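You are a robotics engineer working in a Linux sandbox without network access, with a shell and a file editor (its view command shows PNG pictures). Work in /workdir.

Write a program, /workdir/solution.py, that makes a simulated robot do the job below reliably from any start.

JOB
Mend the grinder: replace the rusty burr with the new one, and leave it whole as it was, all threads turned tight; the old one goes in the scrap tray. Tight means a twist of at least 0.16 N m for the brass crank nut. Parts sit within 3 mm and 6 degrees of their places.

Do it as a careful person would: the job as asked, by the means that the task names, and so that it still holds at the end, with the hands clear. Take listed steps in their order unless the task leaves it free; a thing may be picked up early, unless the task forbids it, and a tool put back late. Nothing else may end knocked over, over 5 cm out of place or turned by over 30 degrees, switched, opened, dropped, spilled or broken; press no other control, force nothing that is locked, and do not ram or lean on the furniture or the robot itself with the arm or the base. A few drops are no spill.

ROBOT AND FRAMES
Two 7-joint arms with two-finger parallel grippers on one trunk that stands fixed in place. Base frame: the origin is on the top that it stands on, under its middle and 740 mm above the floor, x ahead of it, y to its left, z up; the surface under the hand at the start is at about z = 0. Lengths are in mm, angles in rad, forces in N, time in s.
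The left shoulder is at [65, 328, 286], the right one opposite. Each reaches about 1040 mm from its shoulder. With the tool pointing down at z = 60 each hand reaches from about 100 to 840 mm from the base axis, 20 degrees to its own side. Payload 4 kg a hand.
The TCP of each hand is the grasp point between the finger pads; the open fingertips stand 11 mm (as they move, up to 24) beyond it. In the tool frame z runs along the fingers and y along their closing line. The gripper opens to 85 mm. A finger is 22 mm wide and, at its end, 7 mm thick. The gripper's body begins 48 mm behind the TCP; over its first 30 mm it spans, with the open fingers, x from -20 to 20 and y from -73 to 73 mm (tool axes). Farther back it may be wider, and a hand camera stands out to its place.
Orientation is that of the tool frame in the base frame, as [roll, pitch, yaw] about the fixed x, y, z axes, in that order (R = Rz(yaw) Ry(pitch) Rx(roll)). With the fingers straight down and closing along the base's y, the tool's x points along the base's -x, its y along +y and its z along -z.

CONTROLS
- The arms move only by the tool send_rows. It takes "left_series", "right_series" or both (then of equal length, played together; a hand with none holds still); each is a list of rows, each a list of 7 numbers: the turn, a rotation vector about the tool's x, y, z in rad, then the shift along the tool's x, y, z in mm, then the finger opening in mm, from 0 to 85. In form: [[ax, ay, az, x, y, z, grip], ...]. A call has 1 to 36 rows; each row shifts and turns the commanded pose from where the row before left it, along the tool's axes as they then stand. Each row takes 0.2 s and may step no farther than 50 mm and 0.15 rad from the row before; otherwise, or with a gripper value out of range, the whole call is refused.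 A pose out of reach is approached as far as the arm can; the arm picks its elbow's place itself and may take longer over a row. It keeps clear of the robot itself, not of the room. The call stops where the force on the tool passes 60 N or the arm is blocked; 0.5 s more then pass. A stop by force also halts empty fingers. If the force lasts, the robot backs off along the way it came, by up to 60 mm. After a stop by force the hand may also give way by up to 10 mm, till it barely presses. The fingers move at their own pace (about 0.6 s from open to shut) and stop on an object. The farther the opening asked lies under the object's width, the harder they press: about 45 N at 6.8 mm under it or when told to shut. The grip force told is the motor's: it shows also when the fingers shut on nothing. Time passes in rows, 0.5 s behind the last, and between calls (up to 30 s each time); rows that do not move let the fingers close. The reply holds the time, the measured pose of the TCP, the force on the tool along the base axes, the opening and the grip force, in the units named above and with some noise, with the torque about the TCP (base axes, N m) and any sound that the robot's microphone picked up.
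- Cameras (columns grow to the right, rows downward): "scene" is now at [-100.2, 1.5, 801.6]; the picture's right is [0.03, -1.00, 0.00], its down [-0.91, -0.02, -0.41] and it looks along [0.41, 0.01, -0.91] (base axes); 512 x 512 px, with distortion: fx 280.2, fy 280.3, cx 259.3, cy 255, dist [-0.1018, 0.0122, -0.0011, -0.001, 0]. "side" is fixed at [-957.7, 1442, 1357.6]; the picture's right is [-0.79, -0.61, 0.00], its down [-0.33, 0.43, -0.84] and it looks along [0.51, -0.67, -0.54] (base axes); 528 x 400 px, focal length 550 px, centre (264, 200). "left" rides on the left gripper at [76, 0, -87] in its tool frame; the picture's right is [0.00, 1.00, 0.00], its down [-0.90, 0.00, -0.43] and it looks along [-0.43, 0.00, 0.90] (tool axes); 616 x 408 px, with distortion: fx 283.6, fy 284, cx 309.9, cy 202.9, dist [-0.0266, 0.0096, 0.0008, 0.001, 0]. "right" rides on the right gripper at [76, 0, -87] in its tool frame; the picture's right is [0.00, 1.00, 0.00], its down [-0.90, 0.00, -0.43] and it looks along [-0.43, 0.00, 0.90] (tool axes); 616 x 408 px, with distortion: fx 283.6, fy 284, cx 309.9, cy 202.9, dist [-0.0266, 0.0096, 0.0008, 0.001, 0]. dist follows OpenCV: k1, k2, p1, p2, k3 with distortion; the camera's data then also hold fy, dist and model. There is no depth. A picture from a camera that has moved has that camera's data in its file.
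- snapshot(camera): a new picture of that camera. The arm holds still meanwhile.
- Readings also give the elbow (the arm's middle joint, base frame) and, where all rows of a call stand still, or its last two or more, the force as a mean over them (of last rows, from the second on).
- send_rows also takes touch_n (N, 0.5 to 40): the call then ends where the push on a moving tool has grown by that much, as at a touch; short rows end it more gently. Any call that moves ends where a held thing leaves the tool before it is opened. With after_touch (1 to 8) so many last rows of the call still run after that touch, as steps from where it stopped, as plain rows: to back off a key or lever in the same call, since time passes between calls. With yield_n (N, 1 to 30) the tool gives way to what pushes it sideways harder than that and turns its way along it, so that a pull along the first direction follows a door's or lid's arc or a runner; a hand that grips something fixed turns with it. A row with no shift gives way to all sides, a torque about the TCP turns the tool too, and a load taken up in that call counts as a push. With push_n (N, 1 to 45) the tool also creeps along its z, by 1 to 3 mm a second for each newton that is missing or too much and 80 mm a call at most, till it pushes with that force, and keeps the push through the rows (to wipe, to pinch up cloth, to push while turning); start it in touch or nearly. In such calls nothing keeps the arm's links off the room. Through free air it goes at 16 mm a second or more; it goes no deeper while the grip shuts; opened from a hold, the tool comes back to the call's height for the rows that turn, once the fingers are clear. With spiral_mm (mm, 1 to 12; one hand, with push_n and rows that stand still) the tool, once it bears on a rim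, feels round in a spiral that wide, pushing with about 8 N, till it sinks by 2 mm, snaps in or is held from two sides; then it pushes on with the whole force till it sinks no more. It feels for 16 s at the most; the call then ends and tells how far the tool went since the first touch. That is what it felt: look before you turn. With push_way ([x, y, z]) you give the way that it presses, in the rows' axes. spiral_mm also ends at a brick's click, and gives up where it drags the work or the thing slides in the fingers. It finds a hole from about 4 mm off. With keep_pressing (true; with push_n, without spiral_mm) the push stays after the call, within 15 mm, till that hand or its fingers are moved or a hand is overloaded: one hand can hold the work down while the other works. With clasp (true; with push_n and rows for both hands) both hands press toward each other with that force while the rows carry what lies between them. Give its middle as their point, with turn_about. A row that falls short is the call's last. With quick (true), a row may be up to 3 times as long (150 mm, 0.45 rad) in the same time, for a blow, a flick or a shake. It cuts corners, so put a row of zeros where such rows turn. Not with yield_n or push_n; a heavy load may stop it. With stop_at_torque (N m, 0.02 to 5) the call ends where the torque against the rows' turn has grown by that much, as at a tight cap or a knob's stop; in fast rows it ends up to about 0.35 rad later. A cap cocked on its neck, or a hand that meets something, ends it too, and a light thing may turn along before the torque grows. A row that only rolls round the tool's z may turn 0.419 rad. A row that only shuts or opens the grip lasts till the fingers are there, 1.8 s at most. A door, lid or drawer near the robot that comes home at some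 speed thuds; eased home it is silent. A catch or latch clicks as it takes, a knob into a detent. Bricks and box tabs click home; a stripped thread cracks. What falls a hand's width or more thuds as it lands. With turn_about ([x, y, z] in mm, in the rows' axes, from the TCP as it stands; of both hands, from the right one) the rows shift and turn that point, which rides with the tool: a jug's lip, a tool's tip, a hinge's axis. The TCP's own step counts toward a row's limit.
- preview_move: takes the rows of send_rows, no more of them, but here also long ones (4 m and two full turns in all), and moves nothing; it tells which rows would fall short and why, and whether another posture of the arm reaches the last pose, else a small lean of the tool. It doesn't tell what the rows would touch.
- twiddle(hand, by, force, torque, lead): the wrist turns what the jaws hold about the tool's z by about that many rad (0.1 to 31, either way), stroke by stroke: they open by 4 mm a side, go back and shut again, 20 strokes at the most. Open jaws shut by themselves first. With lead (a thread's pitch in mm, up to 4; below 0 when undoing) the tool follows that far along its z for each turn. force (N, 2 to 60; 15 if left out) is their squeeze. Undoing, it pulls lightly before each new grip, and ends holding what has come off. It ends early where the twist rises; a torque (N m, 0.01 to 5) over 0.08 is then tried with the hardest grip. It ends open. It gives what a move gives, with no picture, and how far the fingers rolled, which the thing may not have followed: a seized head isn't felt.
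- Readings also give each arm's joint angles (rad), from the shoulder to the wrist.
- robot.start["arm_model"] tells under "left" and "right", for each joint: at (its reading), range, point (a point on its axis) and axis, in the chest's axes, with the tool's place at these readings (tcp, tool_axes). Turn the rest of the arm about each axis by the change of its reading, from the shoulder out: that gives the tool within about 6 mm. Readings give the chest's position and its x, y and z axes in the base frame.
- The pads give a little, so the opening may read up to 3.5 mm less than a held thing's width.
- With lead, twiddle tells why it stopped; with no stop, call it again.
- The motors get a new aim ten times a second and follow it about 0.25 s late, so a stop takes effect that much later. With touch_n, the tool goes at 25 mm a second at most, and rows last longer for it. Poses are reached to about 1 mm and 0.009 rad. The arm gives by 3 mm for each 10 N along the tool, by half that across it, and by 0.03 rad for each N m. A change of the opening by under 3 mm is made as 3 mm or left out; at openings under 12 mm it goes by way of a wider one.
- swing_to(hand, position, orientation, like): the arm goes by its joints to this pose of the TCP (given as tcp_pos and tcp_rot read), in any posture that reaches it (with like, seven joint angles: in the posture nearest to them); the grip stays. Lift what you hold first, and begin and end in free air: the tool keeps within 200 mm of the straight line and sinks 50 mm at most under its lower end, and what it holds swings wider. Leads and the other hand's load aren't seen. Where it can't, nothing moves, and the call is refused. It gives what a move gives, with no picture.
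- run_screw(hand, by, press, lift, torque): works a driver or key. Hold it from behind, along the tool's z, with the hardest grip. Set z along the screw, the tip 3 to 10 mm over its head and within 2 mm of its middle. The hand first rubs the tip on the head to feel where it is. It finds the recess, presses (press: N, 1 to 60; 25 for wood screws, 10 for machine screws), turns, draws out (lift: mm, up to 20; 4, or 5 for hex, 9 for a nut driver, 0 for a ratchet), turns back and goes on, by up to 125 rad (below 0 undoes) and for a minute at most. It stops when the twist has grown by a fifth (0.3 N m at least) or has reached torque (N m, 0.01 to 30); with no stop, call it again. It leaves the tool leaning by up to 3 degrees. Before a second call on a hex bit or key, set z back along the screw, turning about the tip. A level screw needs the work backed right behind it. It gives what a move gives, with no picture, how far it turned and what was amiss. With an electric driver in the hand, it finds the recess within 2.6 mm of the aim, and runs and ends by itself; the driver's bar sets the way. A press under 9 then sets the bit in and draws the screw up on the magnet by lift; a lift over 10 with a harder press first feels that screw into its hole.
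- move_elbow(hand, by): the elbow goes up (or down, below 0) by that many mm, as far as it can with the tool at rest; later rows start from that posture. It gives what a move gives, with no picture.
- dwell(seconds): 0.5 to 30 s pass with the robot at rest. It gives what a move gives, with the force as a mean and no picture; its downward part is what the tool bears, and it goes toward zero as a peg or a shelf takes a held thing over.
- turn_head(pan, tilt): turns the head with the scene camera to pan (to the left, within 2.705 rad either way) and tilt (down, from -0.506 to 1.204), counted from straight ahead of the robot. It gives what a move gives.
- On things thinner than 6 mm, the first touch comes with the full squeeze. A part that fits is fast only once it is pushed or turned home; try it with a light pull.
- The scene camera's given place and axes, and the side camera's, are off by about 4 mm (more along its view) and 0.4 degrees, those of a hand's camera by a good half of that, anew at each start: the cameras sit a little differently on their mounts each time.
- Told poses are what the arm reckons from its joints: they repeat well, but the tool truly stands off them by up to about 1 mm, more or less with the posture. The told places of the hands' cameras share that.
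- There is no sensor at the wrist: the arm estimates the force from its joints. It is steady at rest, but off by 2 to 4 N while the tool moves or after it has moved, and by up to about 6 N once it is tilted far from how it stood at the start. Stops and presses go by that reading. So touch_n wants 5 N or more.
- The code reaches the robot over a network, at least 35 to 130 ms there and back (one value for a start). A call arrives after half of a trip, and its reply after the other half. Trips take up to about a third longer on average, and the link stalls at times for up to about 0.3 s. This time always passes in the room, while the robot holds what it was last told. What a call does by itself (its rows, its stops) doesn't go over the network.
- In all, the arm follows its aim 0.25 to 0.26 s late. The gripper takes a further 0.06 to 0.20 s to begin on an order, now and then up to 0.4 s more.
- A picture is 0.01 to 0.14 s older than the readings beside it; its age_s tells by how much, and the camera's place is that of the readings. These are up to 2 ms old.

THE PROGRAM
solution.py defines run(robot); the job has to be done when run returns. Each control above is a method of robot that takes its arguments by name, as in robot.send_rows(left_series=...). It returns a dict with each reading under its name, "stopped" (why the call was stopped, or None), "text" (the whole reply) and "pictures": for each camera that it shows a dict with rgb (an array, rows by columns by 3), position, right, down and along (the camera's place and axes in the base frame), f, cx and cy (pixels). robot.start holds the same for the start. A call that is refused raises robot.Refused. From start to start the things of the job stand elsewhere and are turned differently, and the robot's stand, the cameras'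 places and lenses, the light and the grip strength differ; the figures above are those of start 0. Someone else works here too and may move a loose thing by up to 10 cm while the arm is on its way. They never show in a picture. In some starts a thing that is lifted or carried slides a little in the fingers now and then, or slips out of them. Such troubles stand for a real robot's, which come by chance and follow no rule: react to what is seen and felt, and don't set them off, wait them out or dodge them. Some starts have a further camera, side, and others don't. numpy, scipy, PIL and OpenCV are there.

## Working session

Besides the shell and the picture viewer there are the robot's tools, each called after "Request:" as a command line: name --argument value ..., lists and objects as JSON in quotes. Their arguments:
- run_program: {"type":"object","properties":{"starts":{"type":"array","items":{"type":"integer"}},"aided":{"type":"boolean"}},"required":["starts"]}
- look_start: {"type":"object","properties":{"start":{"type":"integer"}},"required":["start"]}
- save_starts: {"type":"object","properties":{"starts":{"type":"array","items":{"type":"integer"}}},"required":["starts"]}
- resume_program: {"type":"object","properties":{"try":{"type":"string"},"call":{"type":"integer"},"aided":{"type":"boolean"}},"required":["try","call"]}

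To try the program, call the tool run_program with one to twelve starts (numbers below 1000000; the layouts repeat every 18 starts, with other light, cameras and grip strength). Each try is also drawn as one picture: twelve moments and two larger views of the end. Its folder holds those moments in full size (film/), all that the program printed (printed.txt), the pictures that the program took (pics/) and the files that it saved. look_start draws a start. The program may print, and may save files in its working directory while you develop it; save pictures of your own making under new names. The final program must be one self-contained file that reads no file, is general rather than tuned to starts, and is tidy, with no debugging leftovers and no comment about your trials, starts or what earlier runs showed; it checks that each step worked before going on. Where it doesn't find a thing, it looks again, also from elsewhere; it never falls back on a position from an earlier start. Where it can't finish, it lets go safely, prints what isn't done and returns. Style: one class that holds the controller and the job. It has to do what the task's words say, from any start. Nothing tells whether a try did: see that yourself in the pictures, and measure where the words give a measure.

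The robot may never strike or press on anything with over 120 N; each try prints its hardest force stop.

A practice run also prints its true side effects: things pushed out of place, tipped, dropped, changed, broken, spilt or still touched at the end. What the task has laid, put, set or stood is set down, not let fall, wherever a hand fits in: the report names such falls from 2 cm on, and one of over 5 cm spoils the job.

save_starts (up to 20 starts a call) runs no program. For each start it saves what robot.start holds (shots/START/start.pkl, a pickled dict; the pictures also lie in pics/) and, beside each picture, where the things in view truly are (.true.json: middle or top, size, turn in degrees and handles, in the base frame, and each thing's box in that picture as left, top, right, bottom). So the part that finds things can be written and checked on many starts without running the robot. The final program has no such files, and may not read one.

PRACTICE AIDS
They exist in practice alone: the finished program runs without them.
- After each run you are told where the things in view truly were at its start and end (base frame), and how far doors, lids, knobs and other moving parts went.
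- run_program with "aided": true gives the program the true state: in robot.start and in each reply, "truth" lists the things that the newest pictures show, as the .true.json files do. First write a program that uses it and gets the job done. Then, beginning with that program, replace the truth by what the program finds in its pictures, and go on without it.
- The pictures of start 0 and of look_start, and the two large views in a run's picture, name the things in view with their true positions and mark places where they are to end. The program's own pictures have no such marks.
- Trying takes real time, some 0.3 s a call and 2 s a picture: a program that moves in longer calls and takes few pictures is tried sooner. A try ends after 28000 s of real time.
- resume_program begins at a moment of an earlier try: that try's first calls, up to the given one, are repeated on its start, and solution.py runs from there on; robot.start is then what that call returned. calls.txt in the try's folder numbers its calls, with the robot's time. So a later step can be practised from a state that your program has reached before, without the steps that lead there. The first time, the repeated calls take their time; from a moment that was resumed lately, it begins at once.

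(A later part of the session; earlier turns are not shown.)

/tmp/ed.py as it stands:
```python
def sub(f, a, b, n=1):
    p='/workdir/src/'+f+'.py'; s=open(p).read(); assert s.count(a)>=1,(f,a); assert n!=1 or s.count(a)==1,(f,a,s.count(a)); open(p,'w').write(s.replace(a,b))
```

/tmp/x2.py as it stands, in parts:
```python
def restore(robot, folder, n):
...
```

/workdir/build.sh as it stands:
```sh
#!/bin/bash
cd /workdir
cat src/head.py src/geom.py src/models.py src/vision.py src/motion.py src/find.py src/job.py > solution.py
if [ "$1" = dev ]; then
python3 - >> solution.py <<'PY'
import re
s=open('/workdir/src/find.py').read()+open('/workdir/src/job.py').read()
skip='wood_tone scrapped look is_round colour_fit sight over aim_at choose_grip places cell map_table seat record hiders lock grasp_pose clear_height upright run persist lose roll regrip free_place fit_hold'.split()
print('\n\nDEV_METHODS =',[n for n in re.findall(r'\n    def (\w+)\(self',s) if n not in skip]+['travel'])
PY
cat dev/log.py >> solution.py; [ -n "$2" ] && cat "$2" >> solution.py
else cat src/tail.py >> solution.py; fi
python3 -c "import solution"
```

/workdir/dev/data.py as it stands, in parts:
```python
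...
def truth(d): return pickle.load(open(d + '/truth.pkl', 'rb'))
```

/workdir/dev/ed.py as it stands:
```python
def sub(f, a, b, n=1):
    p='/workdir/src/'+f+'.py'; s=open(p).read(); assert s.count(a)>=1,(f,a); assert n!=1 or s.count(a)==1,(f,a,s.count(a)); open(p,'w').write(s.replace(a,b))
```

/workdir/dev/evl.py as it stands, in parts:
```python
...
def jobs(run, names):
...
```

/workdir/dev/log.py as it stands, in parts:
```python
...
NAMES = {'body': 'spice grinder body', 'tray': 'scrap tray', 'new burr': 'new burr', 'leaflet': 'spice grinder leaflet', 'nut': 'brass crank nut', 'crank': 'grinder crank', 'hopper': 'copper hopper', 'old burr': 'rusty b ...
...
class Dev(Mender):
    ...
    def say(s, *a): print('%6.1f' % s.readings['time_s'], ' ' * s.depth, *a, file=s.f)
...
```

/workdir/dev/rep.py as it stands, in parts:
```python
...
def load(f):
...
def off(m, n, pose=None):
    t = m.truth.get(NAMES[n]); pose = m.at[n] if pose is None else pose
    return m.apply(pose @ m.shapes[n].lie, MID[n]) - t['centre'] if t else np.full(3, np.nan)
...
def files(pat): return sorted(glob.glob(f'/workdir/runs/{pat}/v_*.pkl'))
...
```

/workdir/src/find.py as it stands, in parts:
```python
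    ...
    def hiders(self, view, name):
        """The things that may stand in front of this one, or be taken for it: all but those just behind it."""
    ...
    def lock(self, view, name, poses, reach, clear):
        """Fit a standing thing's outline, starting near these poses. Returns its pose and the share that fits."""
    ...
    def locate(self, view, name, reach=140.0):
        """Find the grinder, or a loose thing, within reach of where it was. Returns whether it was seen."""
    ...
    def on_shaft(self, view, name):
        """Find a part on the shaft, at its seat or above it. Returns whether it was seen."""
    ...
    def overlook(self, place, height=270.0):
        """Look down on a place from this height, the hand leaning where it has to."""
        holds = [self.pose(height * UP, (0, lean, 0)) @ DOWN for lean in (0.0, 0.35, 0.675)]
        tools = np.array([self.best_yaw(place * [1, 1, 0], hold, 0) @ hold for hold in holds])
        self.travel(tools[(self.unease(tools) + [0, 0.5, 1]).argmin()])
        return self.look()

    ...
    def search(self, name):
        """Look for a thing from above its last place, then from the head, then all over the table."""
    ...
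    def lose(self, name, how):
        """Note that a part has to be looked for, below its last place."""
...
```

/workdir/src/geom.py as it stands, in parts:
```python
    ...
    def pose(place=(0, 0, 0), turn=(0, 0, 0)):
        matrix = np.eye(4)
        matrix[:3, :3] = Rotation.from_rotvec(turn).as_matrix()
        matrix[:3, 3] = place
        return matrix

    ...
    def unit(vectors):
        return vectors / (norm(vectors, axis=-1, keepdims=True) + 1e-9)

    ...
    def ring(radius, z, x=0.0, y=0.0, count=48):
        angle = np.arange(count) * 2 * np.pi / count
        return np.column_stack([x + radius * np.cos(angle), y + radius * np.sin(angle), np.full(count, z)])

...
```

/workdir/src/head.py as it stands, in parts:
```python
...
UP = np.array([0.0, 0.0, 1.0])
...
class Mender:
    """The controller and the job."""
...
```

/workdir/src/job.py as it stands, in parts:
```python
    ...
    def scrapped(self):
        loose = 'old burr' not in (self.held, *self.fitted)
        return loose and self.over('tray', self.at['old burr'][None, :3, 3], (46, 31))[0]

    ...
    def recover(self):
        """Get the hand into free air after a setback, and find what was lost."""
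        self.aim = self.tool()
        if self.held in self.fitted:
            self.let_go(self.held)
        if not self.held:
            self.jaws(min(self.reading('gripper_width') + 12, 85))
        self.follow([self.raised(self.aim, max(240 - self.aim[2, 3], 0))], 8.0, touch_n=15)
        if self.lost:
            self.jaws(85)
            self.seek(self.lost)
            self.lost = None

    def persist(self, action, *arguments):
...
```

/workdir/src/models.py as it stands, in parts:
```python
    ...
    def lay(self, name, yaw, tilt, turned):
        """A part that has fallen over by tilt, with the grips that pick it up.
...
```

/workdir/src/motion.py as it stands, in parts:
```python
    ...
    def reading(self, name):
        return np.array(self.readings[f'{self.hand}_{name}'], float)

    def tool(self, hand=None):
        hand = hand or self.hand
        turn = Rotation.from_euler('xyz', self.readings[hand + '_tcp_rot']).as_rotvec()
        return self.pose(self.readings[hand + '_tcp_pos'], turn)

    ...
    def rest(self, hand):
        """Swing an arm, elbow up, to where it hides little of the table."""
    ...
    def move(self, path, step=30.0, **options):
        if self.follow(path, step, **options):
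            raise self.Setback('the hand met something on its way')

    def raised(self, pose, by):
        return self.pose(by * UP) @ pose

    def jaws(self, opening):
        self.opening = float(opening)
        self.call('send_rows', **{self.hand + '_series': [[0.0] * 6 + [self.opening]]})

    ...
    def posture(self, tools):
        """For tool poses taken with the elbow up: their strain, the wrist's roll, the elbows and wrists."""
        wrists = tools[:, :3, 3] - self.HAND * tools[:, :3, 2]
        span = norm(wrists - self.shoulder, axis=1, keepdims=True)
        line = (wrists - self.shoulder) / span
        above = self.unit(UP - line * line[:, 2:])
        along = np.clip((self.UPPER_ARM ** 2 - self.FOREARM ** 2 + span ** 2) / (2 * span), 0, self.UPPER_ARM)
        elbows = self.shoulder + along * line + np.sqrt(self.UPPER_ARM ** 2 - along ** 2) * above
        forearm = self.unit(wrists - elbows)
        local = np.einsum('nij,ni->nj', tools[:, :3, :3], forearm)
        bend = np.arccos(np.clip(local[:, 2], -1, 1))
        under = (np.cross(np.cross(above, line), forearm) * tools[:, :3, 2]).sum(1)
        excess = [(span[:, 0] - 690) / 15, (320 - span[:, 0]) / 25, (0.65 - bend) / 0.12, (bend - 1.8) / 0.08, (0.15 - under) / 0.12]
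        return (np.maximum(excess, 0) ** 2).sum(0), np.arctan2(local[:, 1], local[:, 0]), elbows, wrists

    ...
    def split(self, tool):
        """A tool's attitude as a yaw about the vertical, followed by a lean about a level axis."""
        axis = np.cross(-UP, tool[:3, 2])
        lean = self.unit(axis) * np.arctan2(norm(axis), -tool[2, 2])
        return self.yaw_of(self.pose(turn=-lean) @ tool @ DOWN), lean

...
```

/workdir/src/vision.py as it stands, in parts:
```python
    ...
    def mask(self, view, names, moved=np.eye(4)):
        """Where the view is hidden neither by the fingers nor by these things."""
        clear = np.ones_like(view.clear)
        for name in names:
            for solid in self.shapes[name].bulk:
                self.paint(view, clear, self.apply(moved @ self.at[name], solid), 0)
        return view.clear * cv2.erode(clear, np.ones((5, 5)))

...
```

```bash
cd /workdir; python3 - <<'E'
import re,glob,numpy as np
for d in sorted(glob.glob('runs/036_*')+glob.glob('runs/029_*')):
    Q=np.array([[float(x) for x in m.split()] for m in re.findall(r' q \[([^\]]*)\]',open(d+'/log.txt').read())])
    print(d[5:],Q.min(0).round(1).tolist(),Q.max(0).round(1).tolist())
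E
python3 -c "
import pickle;s=pickle.load(open('/workdir/shots/0/start.pkl','rb'));print(s['arm_model']['left']['range'])"
```

```text
029_start1 [-0.7, 0.0, -1.4, 0.6, -0.9, 0.3, -2.3] [2.2, 1.1, 1.3, 2.1, 1.0, 1.9, 2.6]
029_start10 [-1.1, 0.1, -1.4, 0.5, -0.8, 0.7, -1.7] [0.5, 1.1, 0.9, 1.8, 0.8, 1.9, 1.9]
029_start12 [-0.5, 0.0, -1.3, 0.6, -0.8, 0.5, -2.8] [1.0, 1.2, 1.1, 1.8, 1.0, 1.9, 1.8]
029_start13 [-0.4, 0.0, -1.4, 0.6, -0.9, 0.5, -1.8] [1.0, 1.2, 1.2, 1.9, 1.0, 1.9, 2.1]
029_start14 [-0.7, -1.0, -1.7, 0.7, -1.2, 0.5, -3.0] [3.1, 1.0, 2.6, 2.3, 1.1, 2.0, 3.0]
029_start15 [-0.2, 0.0, -1.2, 0.7, -1.0, 0.4, -2.2] [1.4, 1.2, 1.5, 2.0, 0.9, 1.9, 1.9]
029_start17 [-0.8, 0.0, -1.4, 0.8, -1.1, 0.4, -2.7] [1.8, 1.2, 1.3, 2.0, 1.0, 1.9, 2.2]
029_start4 [-1.0, 0.1, -1.2, 1.2, -0.9, 0.7, -1.6] [1.0, 0.9, 1.4, 1.8, 0.7, 1.9, 1.8]
029_start5 [-0.6, 0.0, -1.3, 0.5, -0.9, 0.4, -1.7] [1.1, 1.4, 1.2, 1.9, 1.0, 1.9, 2.8]
029_start7 [-0.3, -0.0, -1.4, 1.0, -1.0, 0.3, -2.4] [1.9, 1.3, 1.7, 2.1, 1.2, 1.9, 2.6]
036_start36 [-0.1, -0.2, -1.7, 1.2, -0.7, 0.5, -3.0] [1.5, 1.0, 0.3, 2.3, 0.9, 1.9, 3.0]
036_start38 [-0.5, 0.0, -1.3, 1.1, -1.0, 0.4, -2.3] [1.4, 1.1, 1.4, 2.1, 1.2, 1.9, 2.6]
036_start39 [-0.3, 0.0, -1.5, 0.5, -1.1, 0.4, -2.5] [2.0, 1.1, 1.1, 2.3, 1.0, 1.9, 2.4]
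036_start42 [-0.5, 0.0, -1.5, 0.5, -0.6, 0.4, -2.4] [2.1, 1.2, 1.3, 2.2, 0.9, 1.9, 2.2]
036_start44 [-0.5, 0.0, -1.7, 0.9, -0.6, 0.5, -2.4] [1.6, 1.1, 1.3, 2.2, 1.0, 1.9, 1.9]
036_start45 [-0.3, 0.0, -1.4, 0.6, -0.8, 0.2, -2.8] [1.8, 1.3, 1.2, 1.9, 1.0, 1.9, 2.0]
036_start46 [-0.3, -0.0, -1.1, 0.1, -0.8, 0.4, -2.0] [1.2, 1.4, 1.0, 1.9, 1.0, 1.9, 2.7]
036_start47 [-0.9, -0.0, -1.4, 0.7, -0.9, 0.3, -2.2] [1.7, 1.3, 1.4, 2.1, 0.7, 1.9, 2.2]
036_start50 [-3.1, -1.1, -3.1, 0.8, -1.0, 0.4, -3.1] [1.8, 1.9, 1.0, 2.4, 1.1, 2.0, 3.1]
036_start51 [-0.3, 0.0, -1.3, 0.7, -0.9, 0.4, -2.2] [1.4, 1.3, 1.2, 2.0, 1.0, 1.9, 1.9]
036_start52 [-0.6, 0.0, -1.5, 0.5, -0.8, 0.5, -2.5] [1.3, 1.5, 1.3, 2.0, 1.3, 1.9, 2.6]
036_start53 [-0.7, 0.0, -1.2, 0.8, -1.0, 0.3, -2.6] [1.8, 1.2, 1.4, 2.0, 0.8, 1.9, 2.0]
[[-3.05433, 3.05433], [-2.19911, 2.19911], [-3.05433, 3.05433], [0.03491, 2.53073], [-3.05433, 3.05433], [-2.04204, 2.04204], [-3.05433, 3.05433]]
```

```bash
cd /workdir; awk '$1>=470 && $1<=520' runs/036_start50/log.txt | grep -e send_ro -e swing -e survey -e "spot" -e move_e| sed 's/  */ /g' | sed 's/ w .* q / q /' | cut -c1-120; grep -n -e "q \[ *[23]\." runs/029_start14/log.txt | head -3 | cut -c1-20; awk '$1>=395 && $1<=450' runs/029_start14/log.txt | grep -e send_ro | sed 's/  */ /g' | sed 's/ w .* q / q /' | cut -c1-120 | head -20
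```

```text
 476.4 #224 send_ro 32 [165.2 206.3 269. ] q [-0.1 0.2 -0.4 2.1 -0.3 1.5 2.7] ez 701 
 483.8 #225 send_ro 18 12 [166. 206.5 98.3] q [ 0. 0.6 -0.4 2.3 -0.2 0.9 2.7] ez 633 
 484.6 #227 send_ro 1 [166.8 205.5 98.4] q [ 0. 0.6 -0.4 2.3 -0.2 0.9 2.7] ez 633 
 487.1 #228 send_ro 6 8 [166.4 205.5 48.3] q [ 0. 0.8 -0.4 2.3 -0.1 0.7 2.7] ez 591 
 487.9 #229 send_ro 1 [166.4 205.3 46.7] q [ 0. 0.8 -0.4 2.3 -0.1 0.7 2.7] ez 590 
 487.9 spot new burr 0 score 0.18 [187.6 183.9 0. ] est-true [ 25.6 -22.1 0. ] tilt 0
 493.5 #231 send_ro 24 [161.3 205.3 270.6] q [-0.2 -0.5 -0.6 2.2 -0.3 1.3 1.6] ez 662 
 493.5 spot new burr 0 score 0.11 [412. 634.8 0. ] est-true [250. 428.8 0. ] tilt 0
 497.7 #233 send_ro 16 [349.8 285.6 511.3] q [-0.3 0. -0.5 1.2 0. 1.9 1.6] ez 706 
 497.7 > survey
 498.7 spot new burr 0 score 1.00 [157.5 208.8 0. ] est-true [-4.5 2.8 0. ] tilt 0
 502.7 #236 send_ro 16 [157. 208.3 269.7] q [-0.2 -0.5 -0.6 2.2 -0.3 1.3 1.6] ez 659 
 502.7 spot new burr 0 score 0.10 [408.8 655.3 0. ] est-true [246.8 449.3 0. ] tilt 0
 506.2 #238 send_ro 12 [339.9 170. 269.5] q [-1.5 -0.3 -1.7 1.9 -0.4 1.3 0.5] ez 679 
 506.2 spot new burr 0 score 0.41 [12.8 -3.6 0. ] est-true [-149.2 -209.6 0. ] tilt 0
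 508.8 #240 send_ro 8 [340.1 340.2 270.2] q [-1.8 -0.2 -1.4 2. -0.3 1.2 0.4] ez 693 
 508.8 spot new burr 0 score 0.07 [360. 96.6 0. ] est-true [ 198. -109.4 0. ] tilt 0
 511.3 #242 send_ro 8 [340. 509.9 269.5] q [-2.7 -0.4 -1.7 1.8 -0.4 1.3 0.6] ez 675 
 511.3 spot new burr 0 score 0.09 [ 59.9 133.4 0. ] est-true [-102.1 -72.6 0. ] tilt 0
 514.0 #244 send_ro 8 [510.5 509.9 269.4] q [-2.9 -0.7 -2. 1.4 -0.6 1.5 0.6] ez 612 
 519.9 #246 send_ro 26 [162.1 203.3 269.8] q [-2.4 -0.2 -2.6 2.1 -0.3 1.6 2.9] ez 701 
312: 321.7     #154 
1110: 707.4         
1120: 711.6      #35
 395.9 #185 send_ro 35 6 [238. 63. 104.4] q [ 1.1 0.7 -0.7 2.2 1.1 1.2 -3. ] ez 610 est-true [ 2.2 -0.3 1.1] tilt 0 stop
 396.9 #186 send_ro 1 [236.9 63.1 104.5] q [ 1.1 0.7 -0.7 2.2 1.1 1.2 -3. ] ez 611 
 402.4 #187 send_ro 13 10 [237.2 62.9 224.6] q [ 0.9 0.4 -0.8 2.1 0.9 1.4 -2.6] ez 676 
 403.7 #189 send_ro 1 [237.2 62.9 224.5] q [ 0.9 0.4 -0.8 2.1 0.9 1.4 -2.6] ez 676 
 408.2 #190 send_ro 17 [524.4 378.1 238.8] q [-0.4 0.5 -0.4 1.5 0.2 1.2 -0.2] ez 661 
 413.0 #191 send_ro 11 12 [525.2 377.5 136.7] q [-0.4 0.6 -0.4 1.7 0.3 0.9 -0.3] ez 635 
 414.1 #193 send_ro 1 [525.2 377.6 137.1] q [-0.4 0.6 -0.4 1.7 0.3 0.9 -0.3] ez 636 
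 416.9 #194 send_ro 6 8 [525.3 377.7 87. ] q [-0.3 0.7 -0.3 1.7 0.3 0.8 -0.3] ez 616 
 417.8 #195 send_ro 1 [525.5 377.5 85.1] q [-0.3 0.7 -0.3 1.7 0.3 0.8 -0.3] ez 616 
 420.1 #197 send_ro 7 7 [525.3 377.3 66.9] q [-0.3 0.7 -0.3 1.8 0.3 0.7 -0.4] ez 608 
 421.9 #198 send_ro 1 [525.7 377.1 67.2] q [-0.3 0.7 -0.3 1.7 0.3 0.7 -0.3] ez 606 
 423.3 #199 send_ro 4 [525.9 377.4 112.1] q [-0.3 0.6 -0.4 1.7 0.3 0.9 -0.3] ez 625 est-true [ 1.9 0.1 -0.1] tilt 0 
 428.8 #201 send_ro 21 [247.4 66.2 270.7] q [ 0.1 0.2 -1. 1.9 0.2 1.2 -0.1] ez 700 est-true [ 1.3 -2.8 -0.3] tilt 1 
 430.1 #202 send_ro 2 12 [247.7 67.3 253.7] q [ 0.1 0.2 -0.9 1.9 0.2 1.1 -0.1] ez 699 est-true [ 0.9 -3.6 0.7] tilt 0 
 431.3 #204 send_ro 1 [247.7 66.3 252.7] q [ 0.1 0.2 -0.9 1.9 0.2 1.1 -0.1] ez 698 est-true [ 0.8 -3.6 0.7] tilt 0 
 435.9 #206 send_ro 12 10 [245.7 63.9 162. ] q [ 0.3 0.4 -0.8 2.1 0.4 0.8 -0.3] ez 680 est-true [ 3.2 -0.8 0.1] tilt 0 
 436.8 #207 send_ro 1 [245.9 64.4 157.1] q [ 0.3 0.4 -0.8 2.1 0.4 0.8 -0.3] ez 677 est-true [ 2.4 -1.3 0.2] tilt 0 
 437.6 #208 send_ro 1 [246.1 64.2 157.3] q [ 0.3 0.4 -0.8 2.1 0.4 0.8 -0.3] ez 677 est-true [ 2.6 -0.5 0.4] tilt 0 
 440.1 #209 send_ro 9 6 [246.1 63.8 139.4] q [ 0.3 0.4 -0.8 2.1 0.4 0.8 -0.4] ez 671 est-true [ 2.3 -0.9 0.5] tilt 0 sto
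 441.5 #210 send_ro 1 [246.2 63.8 139.4] q [ 0.3 0.4 -0.8 2.1 0.4 0.8 -0.4] ez 671 
```

```bash
cd /workdir; python3 - <<'E'
import sys; sys.path.insert(0,'/tmp')
from ed import sub
sub('motion', """        excess = [(span[:, 0] - 690) / 15, (320 - span[:, 0]) / 25, (0.65 - bend) / 0.12, (bend - 1.8) / 0.08, (0.15 - under) / 0.12]
""", """        ahead = ((elbows - self.shoulder) * self.unit(line * [1, 1, 0])).sum(1)
        excess = [(span[:, 0] - 690) / 15, (320 - span[:, 0]) / 25, (0.65 - bend) / 0.12, (bend - 1.8) / 0.08,
                  (0.15 - under) / 0.12, (20 - ahead) / 50]
""")
sub('job', """        if self.lost:
            self.jaws(85)
""", """        if np.abs(self.reading('joint angles')[[0, 2]]).max() > 2.3:
            self.move([self.raised(self.aim, 400 - self.aim[2, 3])])
            self.rest(self.hand)
        if self.lost:
            self.jaws(85)
""")
E
cat dev/res.py; cat dev/drop.py; cat > /tmp/x.py <<'E'

def run(robot):
    m = restore(robot, '036_start50', 45)
    try:
        m.recover()
        m.say('UNWOUND')
        m.overlook(m.at['new burr'][:3, 3])
        m.persist(m.install, 'new burr')
    except Exception as e: print('EXC', repr(e)); m.say('!! EXC', traceback.format_exc())
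E
cat dev/res.py /tmp/x.py > /tmp/x2.py; ./build.sh dev /tmp/x2.py; grep -n "^ *24[89]\|^ *250" runs/036_start50/calls.txt | cut -c1-100
```

```text
def restore(robot, folder, n):
    import glob
    m = Dev(robot)
    st = pickle.load(open('/workdir/runs/%s/v_%03d.pkl' % (folder, n), 'rb'))[1]
    for k, v in st.items():
        if k not in ('tool', 'width'): setattr(m, k, v)
    for k, v in st.get('variants', {}).items(): m.shapes[k] = m.lies[k][v]
    m.grip = m.GRIPS[m.held or 'nut']
    if 'arm_model' not in robot.start:
        robot.start['arm_model'] = pickle.load(open('/workdir/shots/%d/start.pkl' % (int(folder.split('start')[1]) % 18), 'rb'))['arm_model']
    m.aim = m.goal = m.tool(); m.opening = float(m.reading('gripper_width')) if not m.held else m.GRIPS[m.held].shut
    return m


def tr(m, *names):
    return ' | '.join('%s %s y%s t%s' % (n, m.truth[NAMES[n]]['centre'], m.truth[NAMES[n]]['yaw'], m.truth[NAMES[n]]['tilt']) for n in names)


def drop_tests(m, names, seed):
    rng = np.random.default_rng(seed)
    for name in names:
        t0 = m.readings['time_s']
        try:
            m.persist(m.take, name)
            place = m.free_place(name)
            tool = m.raised(m.best_yaw(place, inv(m.hold), 100) @ inv(m.hold), 150)
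            m.persist(m.travel, tool)
            lean = m.GRIPS[name].lean
            turn = (rng.uniform(-0.7, 0.7), rng.uniform(-0.6, 0.9) - lean, 0) if name != 'crank' else (rng.choice([-0.8, 0.8]), rng.uniform(-0.4, 0.4), 0)
            goal = m.aim @ m.pose(turn=turn)
            if m.reachable([goal]): m.move([goal])
            m.held = None; m.jaws(m.grip.wide); m.call('dwell', seconds=2.0)
            try: m.lose(name, 'fell')
            except m.Setback: pass
            m.say('DROPPED', name)
            try: m.recover()
            except m.Setback as e: print('recover:', e)
            fell = tr(m, name)
            m.persist(m.remove, name)
            print('DROP', fell, '->', tr(m, name), int(m.readings['time_s'] - t0), 's')
        except (m.Failed, m.Setback) as e:
            print('DROP FAILED', name, e, tr(m, name)); m.lost = None
            if m.held: return
            m.recover()
248:248 476.4 s send_rows
249:249 483.8 s send_rows
250:250 483.8 s snapshot
```

```bash
cd /workdir; grep " 527.3 s\| 528.1 s" runs/036_start50/calls.txt
```

```text
279 527.3 s send_rows
280 527.3 s snapshot
281 528.1 s send_rows
```

Request:
resume_program --try "036_start50" --call 280 --aided true

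```text
start 50: the program ran to its end; ended at 603 s after 38 calls; force stops 0; side effects: none; picture: runs/037_start50/film.png
truly, at the start (base frame, mm): spice grinder body middle [245.0, 66.0, 86.0], turned -65.0 degrees; new burr middle [162.0, 206.0, 11.0], turned 8.0 degrees; copper hopper middle [245.0, 66.0, 105.0], turned -65.0 degrees; grinder crank middle [261.0, 31.0, 162.0], turned -65.0 degrees; brass crank nut middle [245.0, 66.0, 166.0], turned -65.0 degrees; rusty burr middle [245.0, 66.0, 86.0], turned -65.0 degrees; scrap tray top [313.0, -183.0, 4.0], turned -93.0 degrees; spice grinder leaflet middle [565.0, -216.0, 133.0], turned -89.0 degrees; scrap tray middle [313.0, -183.0, 11.0], turned -93.0 degrees
truly, at the end (base frame, mm): spice grinder body middle [244.0, 66.0, 86.0], turned -64.0 degrees; new burr middle [244.0, 66.0, 86.0], turned -162.0 degrees; copper hopper middle [524.0, 357.0, 33.0], turned -5.0 degrees; grinder crank middle [524.0, 234.0, 20.0], turned 170.0 degrees; brass crank nut middle [452.0, 101.0, 8.0], turned 46.0 degrees; rusty burr middle [317.0, -186.0, 15.0], turned 56.0 degrees; scrap tray top [313.0, -183.0, 4.0], turned -93.0 degrees; scrap tray middle [313.0, -183.0, 11.0], turned -93.0 degrees; spice grinder leaflet middle [565.0, -216.0, 133.0], turned -89.0 degrees
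```

```bash
cd /workdir; grep -e send_ro -e swing -e UNW -e move_e -e '!' runs/037_start50/log.txt | sed 's/  */ /g' | sed 's/ w .* q / q /' | cut -c1-130 | head -16; cat runs/037_start50/calls.txt | sed -n 281,290p
```

```text
 528.3 #1 send_ro 1 [162.1 203. 97. ] q [-2.8 -0.6 -3. 2.3 -0.3 0.9 3.1] ez 642 
 534.6 #2 send_ro 18 15 [162.8 204. 238.5] q [-2.5 -0.2 -2.6 2.1 -0.3 1.5 3. ] ez 695 
 536.3 #3 send_ro 6 [163.4 204. 400. ] q [-2.3 -0. -2.5 1.8 -0.3 2. 2.7] ez 707 
 543.6 #4 swing_t [350.4 284.8 511. ] q [-0.4 0. -0.5 1.2 0. 1.9 1.6] ez 706 
 543.6 UNWOUND
 548.8 #5 send_ro 23 [157.2 202.6 269.5] q [-0.4 0.1 -0.5 2.2 -0.4 1.5 2.6] ez 706 
 550.0 #7 send_ro 1 [157.2 202.7 270. ] q [-0.4 0.1 -0.5 2.2 -0.4 1.5 2.6] ez 705 
 551.6 #8 send_ro 5 [163.2 203. 270.1] q [-0.3 0.2 -0.7 2.1 -0.2 1.5 2.6] ez 699 
 559.1 #9 send_ro 18 12 [162.6 202.6 96.6] q [-0.1 0.7 -0.6 2.3 -0.1 0.8 2.6] ez 622 
 560.0 #11 send_ro 1 [166.2 205.5 97.6] q [-0.1 0.7 -0.6 2.3 -0. 0.9 2.6] ez 623 
 562.5 #12 send_ro 6 8 [166.1 205.1 47.3] q [-0.1 0.8 -0.5 2.3 0. 0.7 2.6] ez 581 
 563.3 #13 send_ro 1 [166.6 205.1 45.8] q [-0.1 0.8 -0.5 2.3 0. 0.7 2.6] ez 580 
 564.0 #14 send_ro 1 [166.6 205.1 45.8] q [-0.1 0.8 -0.5 2.3 0. 0.7 2.6] ez 580 
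 564.8 #15 send_ro 1 [166.6 205.1 45.7] q [-0.1 0.8 -0.5 2.3 0. 0.7 2.6] ez 580 
 565.5 #16 send_ro 1 [166.5 206.2 45.5] q [-0.1 0.8 -0.5 2.3 0. 0.7 2.6] ez 578 
 566.2 #17 send_ro 1 [165.8 205.2 44.8] q [-0.1 0.8 -0.5 2.3 0. 0.7 2.6] ez 577 
281 528.3 s send_rows
282 534.6 s send_rows
283 536.3 s send_rows
284 543.6 s swing_to
285 543.7 s preview_move
286 548.8 s send_rows
287 548.8 s snapshot
288 550.0 s send_rows
289 550.1 s preview_move
290 551.6 s send_rows
```

```bash
cd /workdir; for s in 38 45 46; do echo == $s; grep -e "!! SLID" -e IDENT -e GRIP -e RAISED -e "> on_shaft" -A0 runs/036_start$s/log.txt | grep -v '^--' | grep -B2 -A4 RAISED | sed 's/  */ /g' | cut -c1-130; done
```

```text
== 38
 37.7 > on_shaft nut
 191.7 !! SLID nut [-0.5 0.2 16.7] -> [-2.2 -2.3 31.8] true [434.0, -18.0, 8.0] 115.0 0
 191.7 !! RAISED Setback the nut has slipped out of the fingers
 205.4 IDENT nut 0.83 variant 0 est-true [ 0.5 -0.6 -0.6] tilt 0
 216.2 IDENT nut 0.83 variant 0 est-true [ 0.5 0.2 -0.7] tilt 0
 221.0 IDENT nut 0.83 variant 0 est-true [ 0.3 -0. -0.7] tilt 0
 246.8 > on_shaft crank
== 45
 198.0 > on_shaft crank
 221.5 !! SLID crank [-13.6 0.6 6. ] -> [21.7 34.9 66.9] true [419.0, -126.0, 22.0] -132.0 22
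 221.5 !! RAISED Setback the crank has slipped out of the fingers
 235.9 IDENT crank 0.95 variant 0 est-true [-0.2 0.4 0.1] tilt 0
 249.4 IDENT crank 0.83 variant 0 est-true [0.1 0.3 0.5] tilt 0
 255.3 IDENT crank 0.72 variant 0 est-true [0.5 0.7 0.9] tilt 0
 284.5 > on_shaft hopper
 297.3 !! SLID hopper [ 0.4 0.6 34.4] -> [-0.2 -0.6 64. ] true [580.0, -185.0, 105.0] 43.0 0
 297.3 !! RAISED Setback the hopper has slipped out of the fingers
 306.3 > on_shaft hopper
 309.9 > on_shaft hopper
 351.6 > on_shaft old burr
 442.8 > on_shaft new burr
--
 531.4 > on_shaft crank
 561.2 !! SLID nut [ 1.7 0.2 17.5] -> [ 9.9 -8.2 232.2] true [557.0, 27.0, 8.0] 145.0 0
 561.2 !! RAISED Setback the nut has slipped out of the fingers
 565.5 IDENT nut 0.91 variant 0 est-true [-0.4 -1.2 -0.5] tilt 0
 576.6 IDENT nut 0.92 variant 0 est-true [ 0.1 -1. -0.8] tilt 0
 581.5 IDENT nut 0.92 variant 0 est-true [ 0. -1.2 -0.8] tilt 0
 741.2 > on_shaft nut
== 46
 252.2 > on_shaft hopper
 293.7 > on_shaft old burr
 318.3 !! RAISED NoWay the arm finds no way to its aim
 392.6 > on_shaft new burr
 437.0 > on_shaft hopper
 459.4 !! RAISED Setback the crank has slipped out of the fingers
 472.4 IDENT crank 0.95 variant 0 est-true [1.5 0.5 0.1] tilt 0
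 486.2 IDENT crank 0.91 variant 0 est-true [2.6 4.4 0.2] tilt 0
 488.9 IDENT crank 0.88 variant 0 est-true [1.2 0.3 0.5] tilt 0
 496.9 IDENT crank 0.70 variant 0 est-true [1.5 0.6 1.1] tilt 0
```

```bash
cd /workdir; cat > /tmp/a.py <<'E'
exec(open('/workdir/dev/rep.py').read())
import re
exec(open('/workdir/dev/evl.py').read().split("def one")[0].split("read())\n")[1])
J=jobs('036',['hopper'])
V=[(load(f)) for f,n,r in J]
def lathe(*p): return np.vstack([Mender.ring(r,z) for r,z in p])
for label,solids in {'old':[lathe((26.4, 0.3), (26.4, 22), (19, 36))],
   'lip27.3x2':[lathe((26.4, 0.3), (26.4, 22), (19, 36)),lathe((27.3,0.3),(27.3,2))],
   'lip27.3x4':[lathe((26.4, 0.3), (26.4, 22), (19, 36)),lathe((27.3,0.3),(27.3,4))],
   'cone27.3':[lathe((27.3, 0.3), (26.4, 22), (19, 36))],
   'cyl27':[lathe((27, 0.3), (27, 22), (19, 36))]}.items():
    res=[]
    for m,v in V:
        s=m.lies['hopper'][0]; m.shapes['hopper']=s; s.solids=solids+[lathe((19, 40), (29, 54.5), (29.1, 66))]
        T,sh=m.lock(v,'hopper',[m.at['hopper']],4,m.mask(v,m.hiders(v,'hopper')))
        if sh>.5: res.append([sh,norm(off(m,'hopper',T)[:2])])
    print(label,len(res),np.mean(res,0).round(3).tolist(),np.min(res,0)[0].round(2))
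E
python3 /tmp/a.py
```

```text
old 34 [0.849, 1.025] 0.75
lip27.3x2 34 [0.963, 1.04] 0.93
lip27.3x4 34 [0.964, 1.04] 0.93
cone27.3 34 [0.939, 1.057] 0.89
cyl27 34 [0.943, 1.046] 0.86
```

```bash
cd /workdir; cat > /tmp/b.py <<'E'
exec(open('/workdir/dev/rep.py').read())
import re
res=[]
for d in sorted(glob.glob('/workdir/runs/036_*')):
    for l in open(d+'/log.txt'):
        a=re.search(r'PIC (\d+)',l)
        if a: pic=int(a.group(1))
        if '> on_shaft hopper' in l:
            m,v=load(d+'/v_%03d.pkl'%pic); m.locate(v,'body'); sh=[]; o=m.refine
            def ref(*a): r=o(*a); sh.append(r[1]); return r
            m.refine=ref; ok=m.on_shaft(v,'hopper'); res.append([ok,sh[-1],m.fitted.get('hopper',np.zeros((4,4)))[2,3]])
res=np.array(res,float); print(len(res),res.min(0).round(2).tolist(),res.mean(0).round(2).tolist(),res.max(0).round(2).tolist())
E
python3 /tmp/b.py; python3 - <<'E'
import sys; sys.path.insert(0,'/tmp')
from ed import sub
sub('models', """                [lathe((26.4, 0.3), (26.4, 22), (19, 36)), lathe((19, 40), (29, 54.5), (29.1, 66))],
                [ring(25.9, 66), ring(23.3, 0.3)[::-1]],
""", """                [lathe((27.3, 0.3), (27.3, 3)), lathe((26.4, 3), (26.4, 22), (19, 36)),
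                 lathe((19, 40), (29, 54.5), (29.1, 66))],
                [ring(25.9, 66), ring(24.5, 0.3)[::-1]],
""")
sub('models', """    def lay(self, name, yaw, tilt, turned):
        \"\"\"A part that has fallen over by tilt, with the grips that pick it up.
""", """    def lay(self, name, turned, tilt, yaw=0.0, dip=0.0):
        \"\"\"A part that has fallen over by tilt, towards a yaw and with its long end down by dip; and its grips.
""")
sub('models', """        lie = self.pose(turn=(0, -tilt, 0)) @ self.pose(turn=yaw * UP) @ self.pose(-part.probes[0][1].mean(0))
""", """        lie = self.pose(turn=(0, -tilt, 0)) @ self.pose(turn=yaw * UP) @ self.pose(-part.probes[0][1].mean(0))
        lie = self.pose(turn=(-np.sign(yaw) * dip, 0, 0)) @ lie
""")
sub('models', """            return [upright] + [self.lay(name, yaw, tilt, upright)
                                for yaw in (np.pi / 2, -np.pi / 2) for tilt in (np.pi / 2, 1.31)]
        on_side = self.lay(name, 0.0, 1.52 if name == 'hopper' else np.pi / 2, upright)
        return [upright, on_side, self.lay(name, 0.0, np.pi, on_side)]
""", """            return [upright] + [self.lay(name, upright, tilt, yaw, dip)
                                for yaw in (np.pi / 2, -np.pi / 2) for tilt, dip in ((np.pi / 2, 0.0), (1.31, 0.052))]
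        on_side = self.lay(name, upright, 1.535 if name == 'hopper' else np.pi / 2)
        return [upright, on_side, self.lay(name, on_side, np.pi)]
""")
E
python3 /tmp/b.py; cat > /tmp/c.py <<'E'
exec(open('/workdir/dev/rep.py').read())
m,v=load(files('036_start39')[3])
for n in ('crank','hopper'):
  for s in m.lies[n]: print(n,[round(float(x[:,2].min()),1) for x in s.solids],[np.round(g.tcp,1).tolist() for g in s.grips][:2])
E
python3 /tmp/c.py; grep -l "IDENT crank" runs/03[2-5]*/log.txt
```

```text
24 [1.0, 0.78, 71.64] [1.0, 0.84, 72.22] [1.0, 0.88, 72.85]
24 [1.0, 0.83, 71.79] [1.0, 0.89, 72.43] [1.0, 0.95, 73.41]
crank [0.5, 0.5, 10.0] [[25.5, 0.0, 25.0]]
crank [0.5, 5.5, 0.0] [[-24.2, 72.5, 27.4], [-16.5, 72.5, 25.7]]
crank [0.0, 0.8, -0.0] [[-23.7, 72.6, 27.4], [-15.9, 72.6, 27.2]]
crank [0.5, 5.5, 0.0] [[-24.2, -72.5, 27.4], [-16.5, -72.5, 25.7]]
crank [0.0, 0.8, -0.0] [[-23.7, -72.6, 27.4], [-15.9, -72.6, 27.2]]
hopper [0.3, 3.0, 40.0] [[0.0, 0.0, 67.0]]
hopper [0.0, 1.0, 0.2] [[11.1, 0.0, 36.1], [22.3, 0.0, 37.9]]
hopper [63.0, 30.0, 0.0] [[-5.8, 0.0, 63.4]]
runs/034_start5/log.txt
```

```bash
cd /workdir; cat > dev/sab.py <<'E'


class Sab(Dev):
    P = 0.75
    def __init__(s, robot):
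        super().__init__(robot); s.done = set(); s.arm_at = None; s.slip = None; s.events = []
        s.rng = np.random.default_rng(int(abs(robot.start['pictures']['scene']['position'][0]) * 1000))
    def travel(s, goal):
        key = (s.held, 'new burr' in s.fitted)
        if s.held and s.held not in s.fallen and key not in s.done and s.slip is None:
            s.done.add(key)
            if s.rng.random() < s.P and s.readings['time_s'] < 1000: s.arm_at = int(s.rng.integers(2, 12))
        super().travel(goal)
    def follow(s, path, step=30.0, **options):
        if s.arm_at is not None and s.held:
            k, s.arm_at = s.arm_at, None
            rows = s.rows(path, step)[0]; rows = rows[:min(k, max(len(rows) - 4, 1))]
            if len(rows) >= 3:
                a = s.rng.uniform(0, 6.3); t = s.rng.uniform(0.2, 0.75) / 6
                rows += [[t * np.cos(a), t * np.sin(a), 0, 0, 0, 0, s.opening]] * 6
            s.opening = s.grip.width + 16
            rows += [[0, 0, 0, 0, 0, 0, s.opening]] * 3
            s.call('send_rows', **{s.hand + '_series': rows}); s.aim = s.tool(); s.at[s.held] = s.tool() @ s.hold
            s.slip = [s.held, s.readings['time_s'], None]; s.say('!! SABOTAGE', s.held)
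            s.lose(s.held, 'was let go')
        return super().follow(path, step, **options)
    def seek(s, name):
        try: super().seek(name)
        finally:
            if s.slip and s.slip[2] is None:
                t = s.truth[NAMES[name]]; s.slip[2] = 't%d z%d' % (t['tilt'], t['centre'][2])
    def call(s, control, **kw):
        if s.slip:
            name, t0, how = s.slip; dt = s.readings['time_s'] - t0
            if name not in s.fallen or name == 'old burr' and how and s.scrapped():
                s.events.append('%s %s ok %d@%d' % (name, how, dt, t0)); s.slip = None
            elif dt > 420:
                s.events.append('%s %s TIMEOUT@%d' % (name, how, t0)); s.slip = None; raise KeyboardInterrupt
        return super().call(control, **kw)


def run(robot):
    import io, contextlib
    m = Sab(robot); out = io.StringIO()
    try:
        with contextlib.redirect_stdout(out): m.run()
    except KeyboardInterrupt: pass
    except Exception as e: print('EXC', repr(e)); m.say('!! EXC', traceback.format_exc())
    print('; '.join(m.events), m.slip or '', out.getvalue().strip().split('\n')[-1][:80])
    for o in m.truth.values(): m.say('END', o['name'], o['centre'], o['yaw'], o['tilt'])
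E
./build.sh dev dev/sab.py
```

```text
(no output)
```

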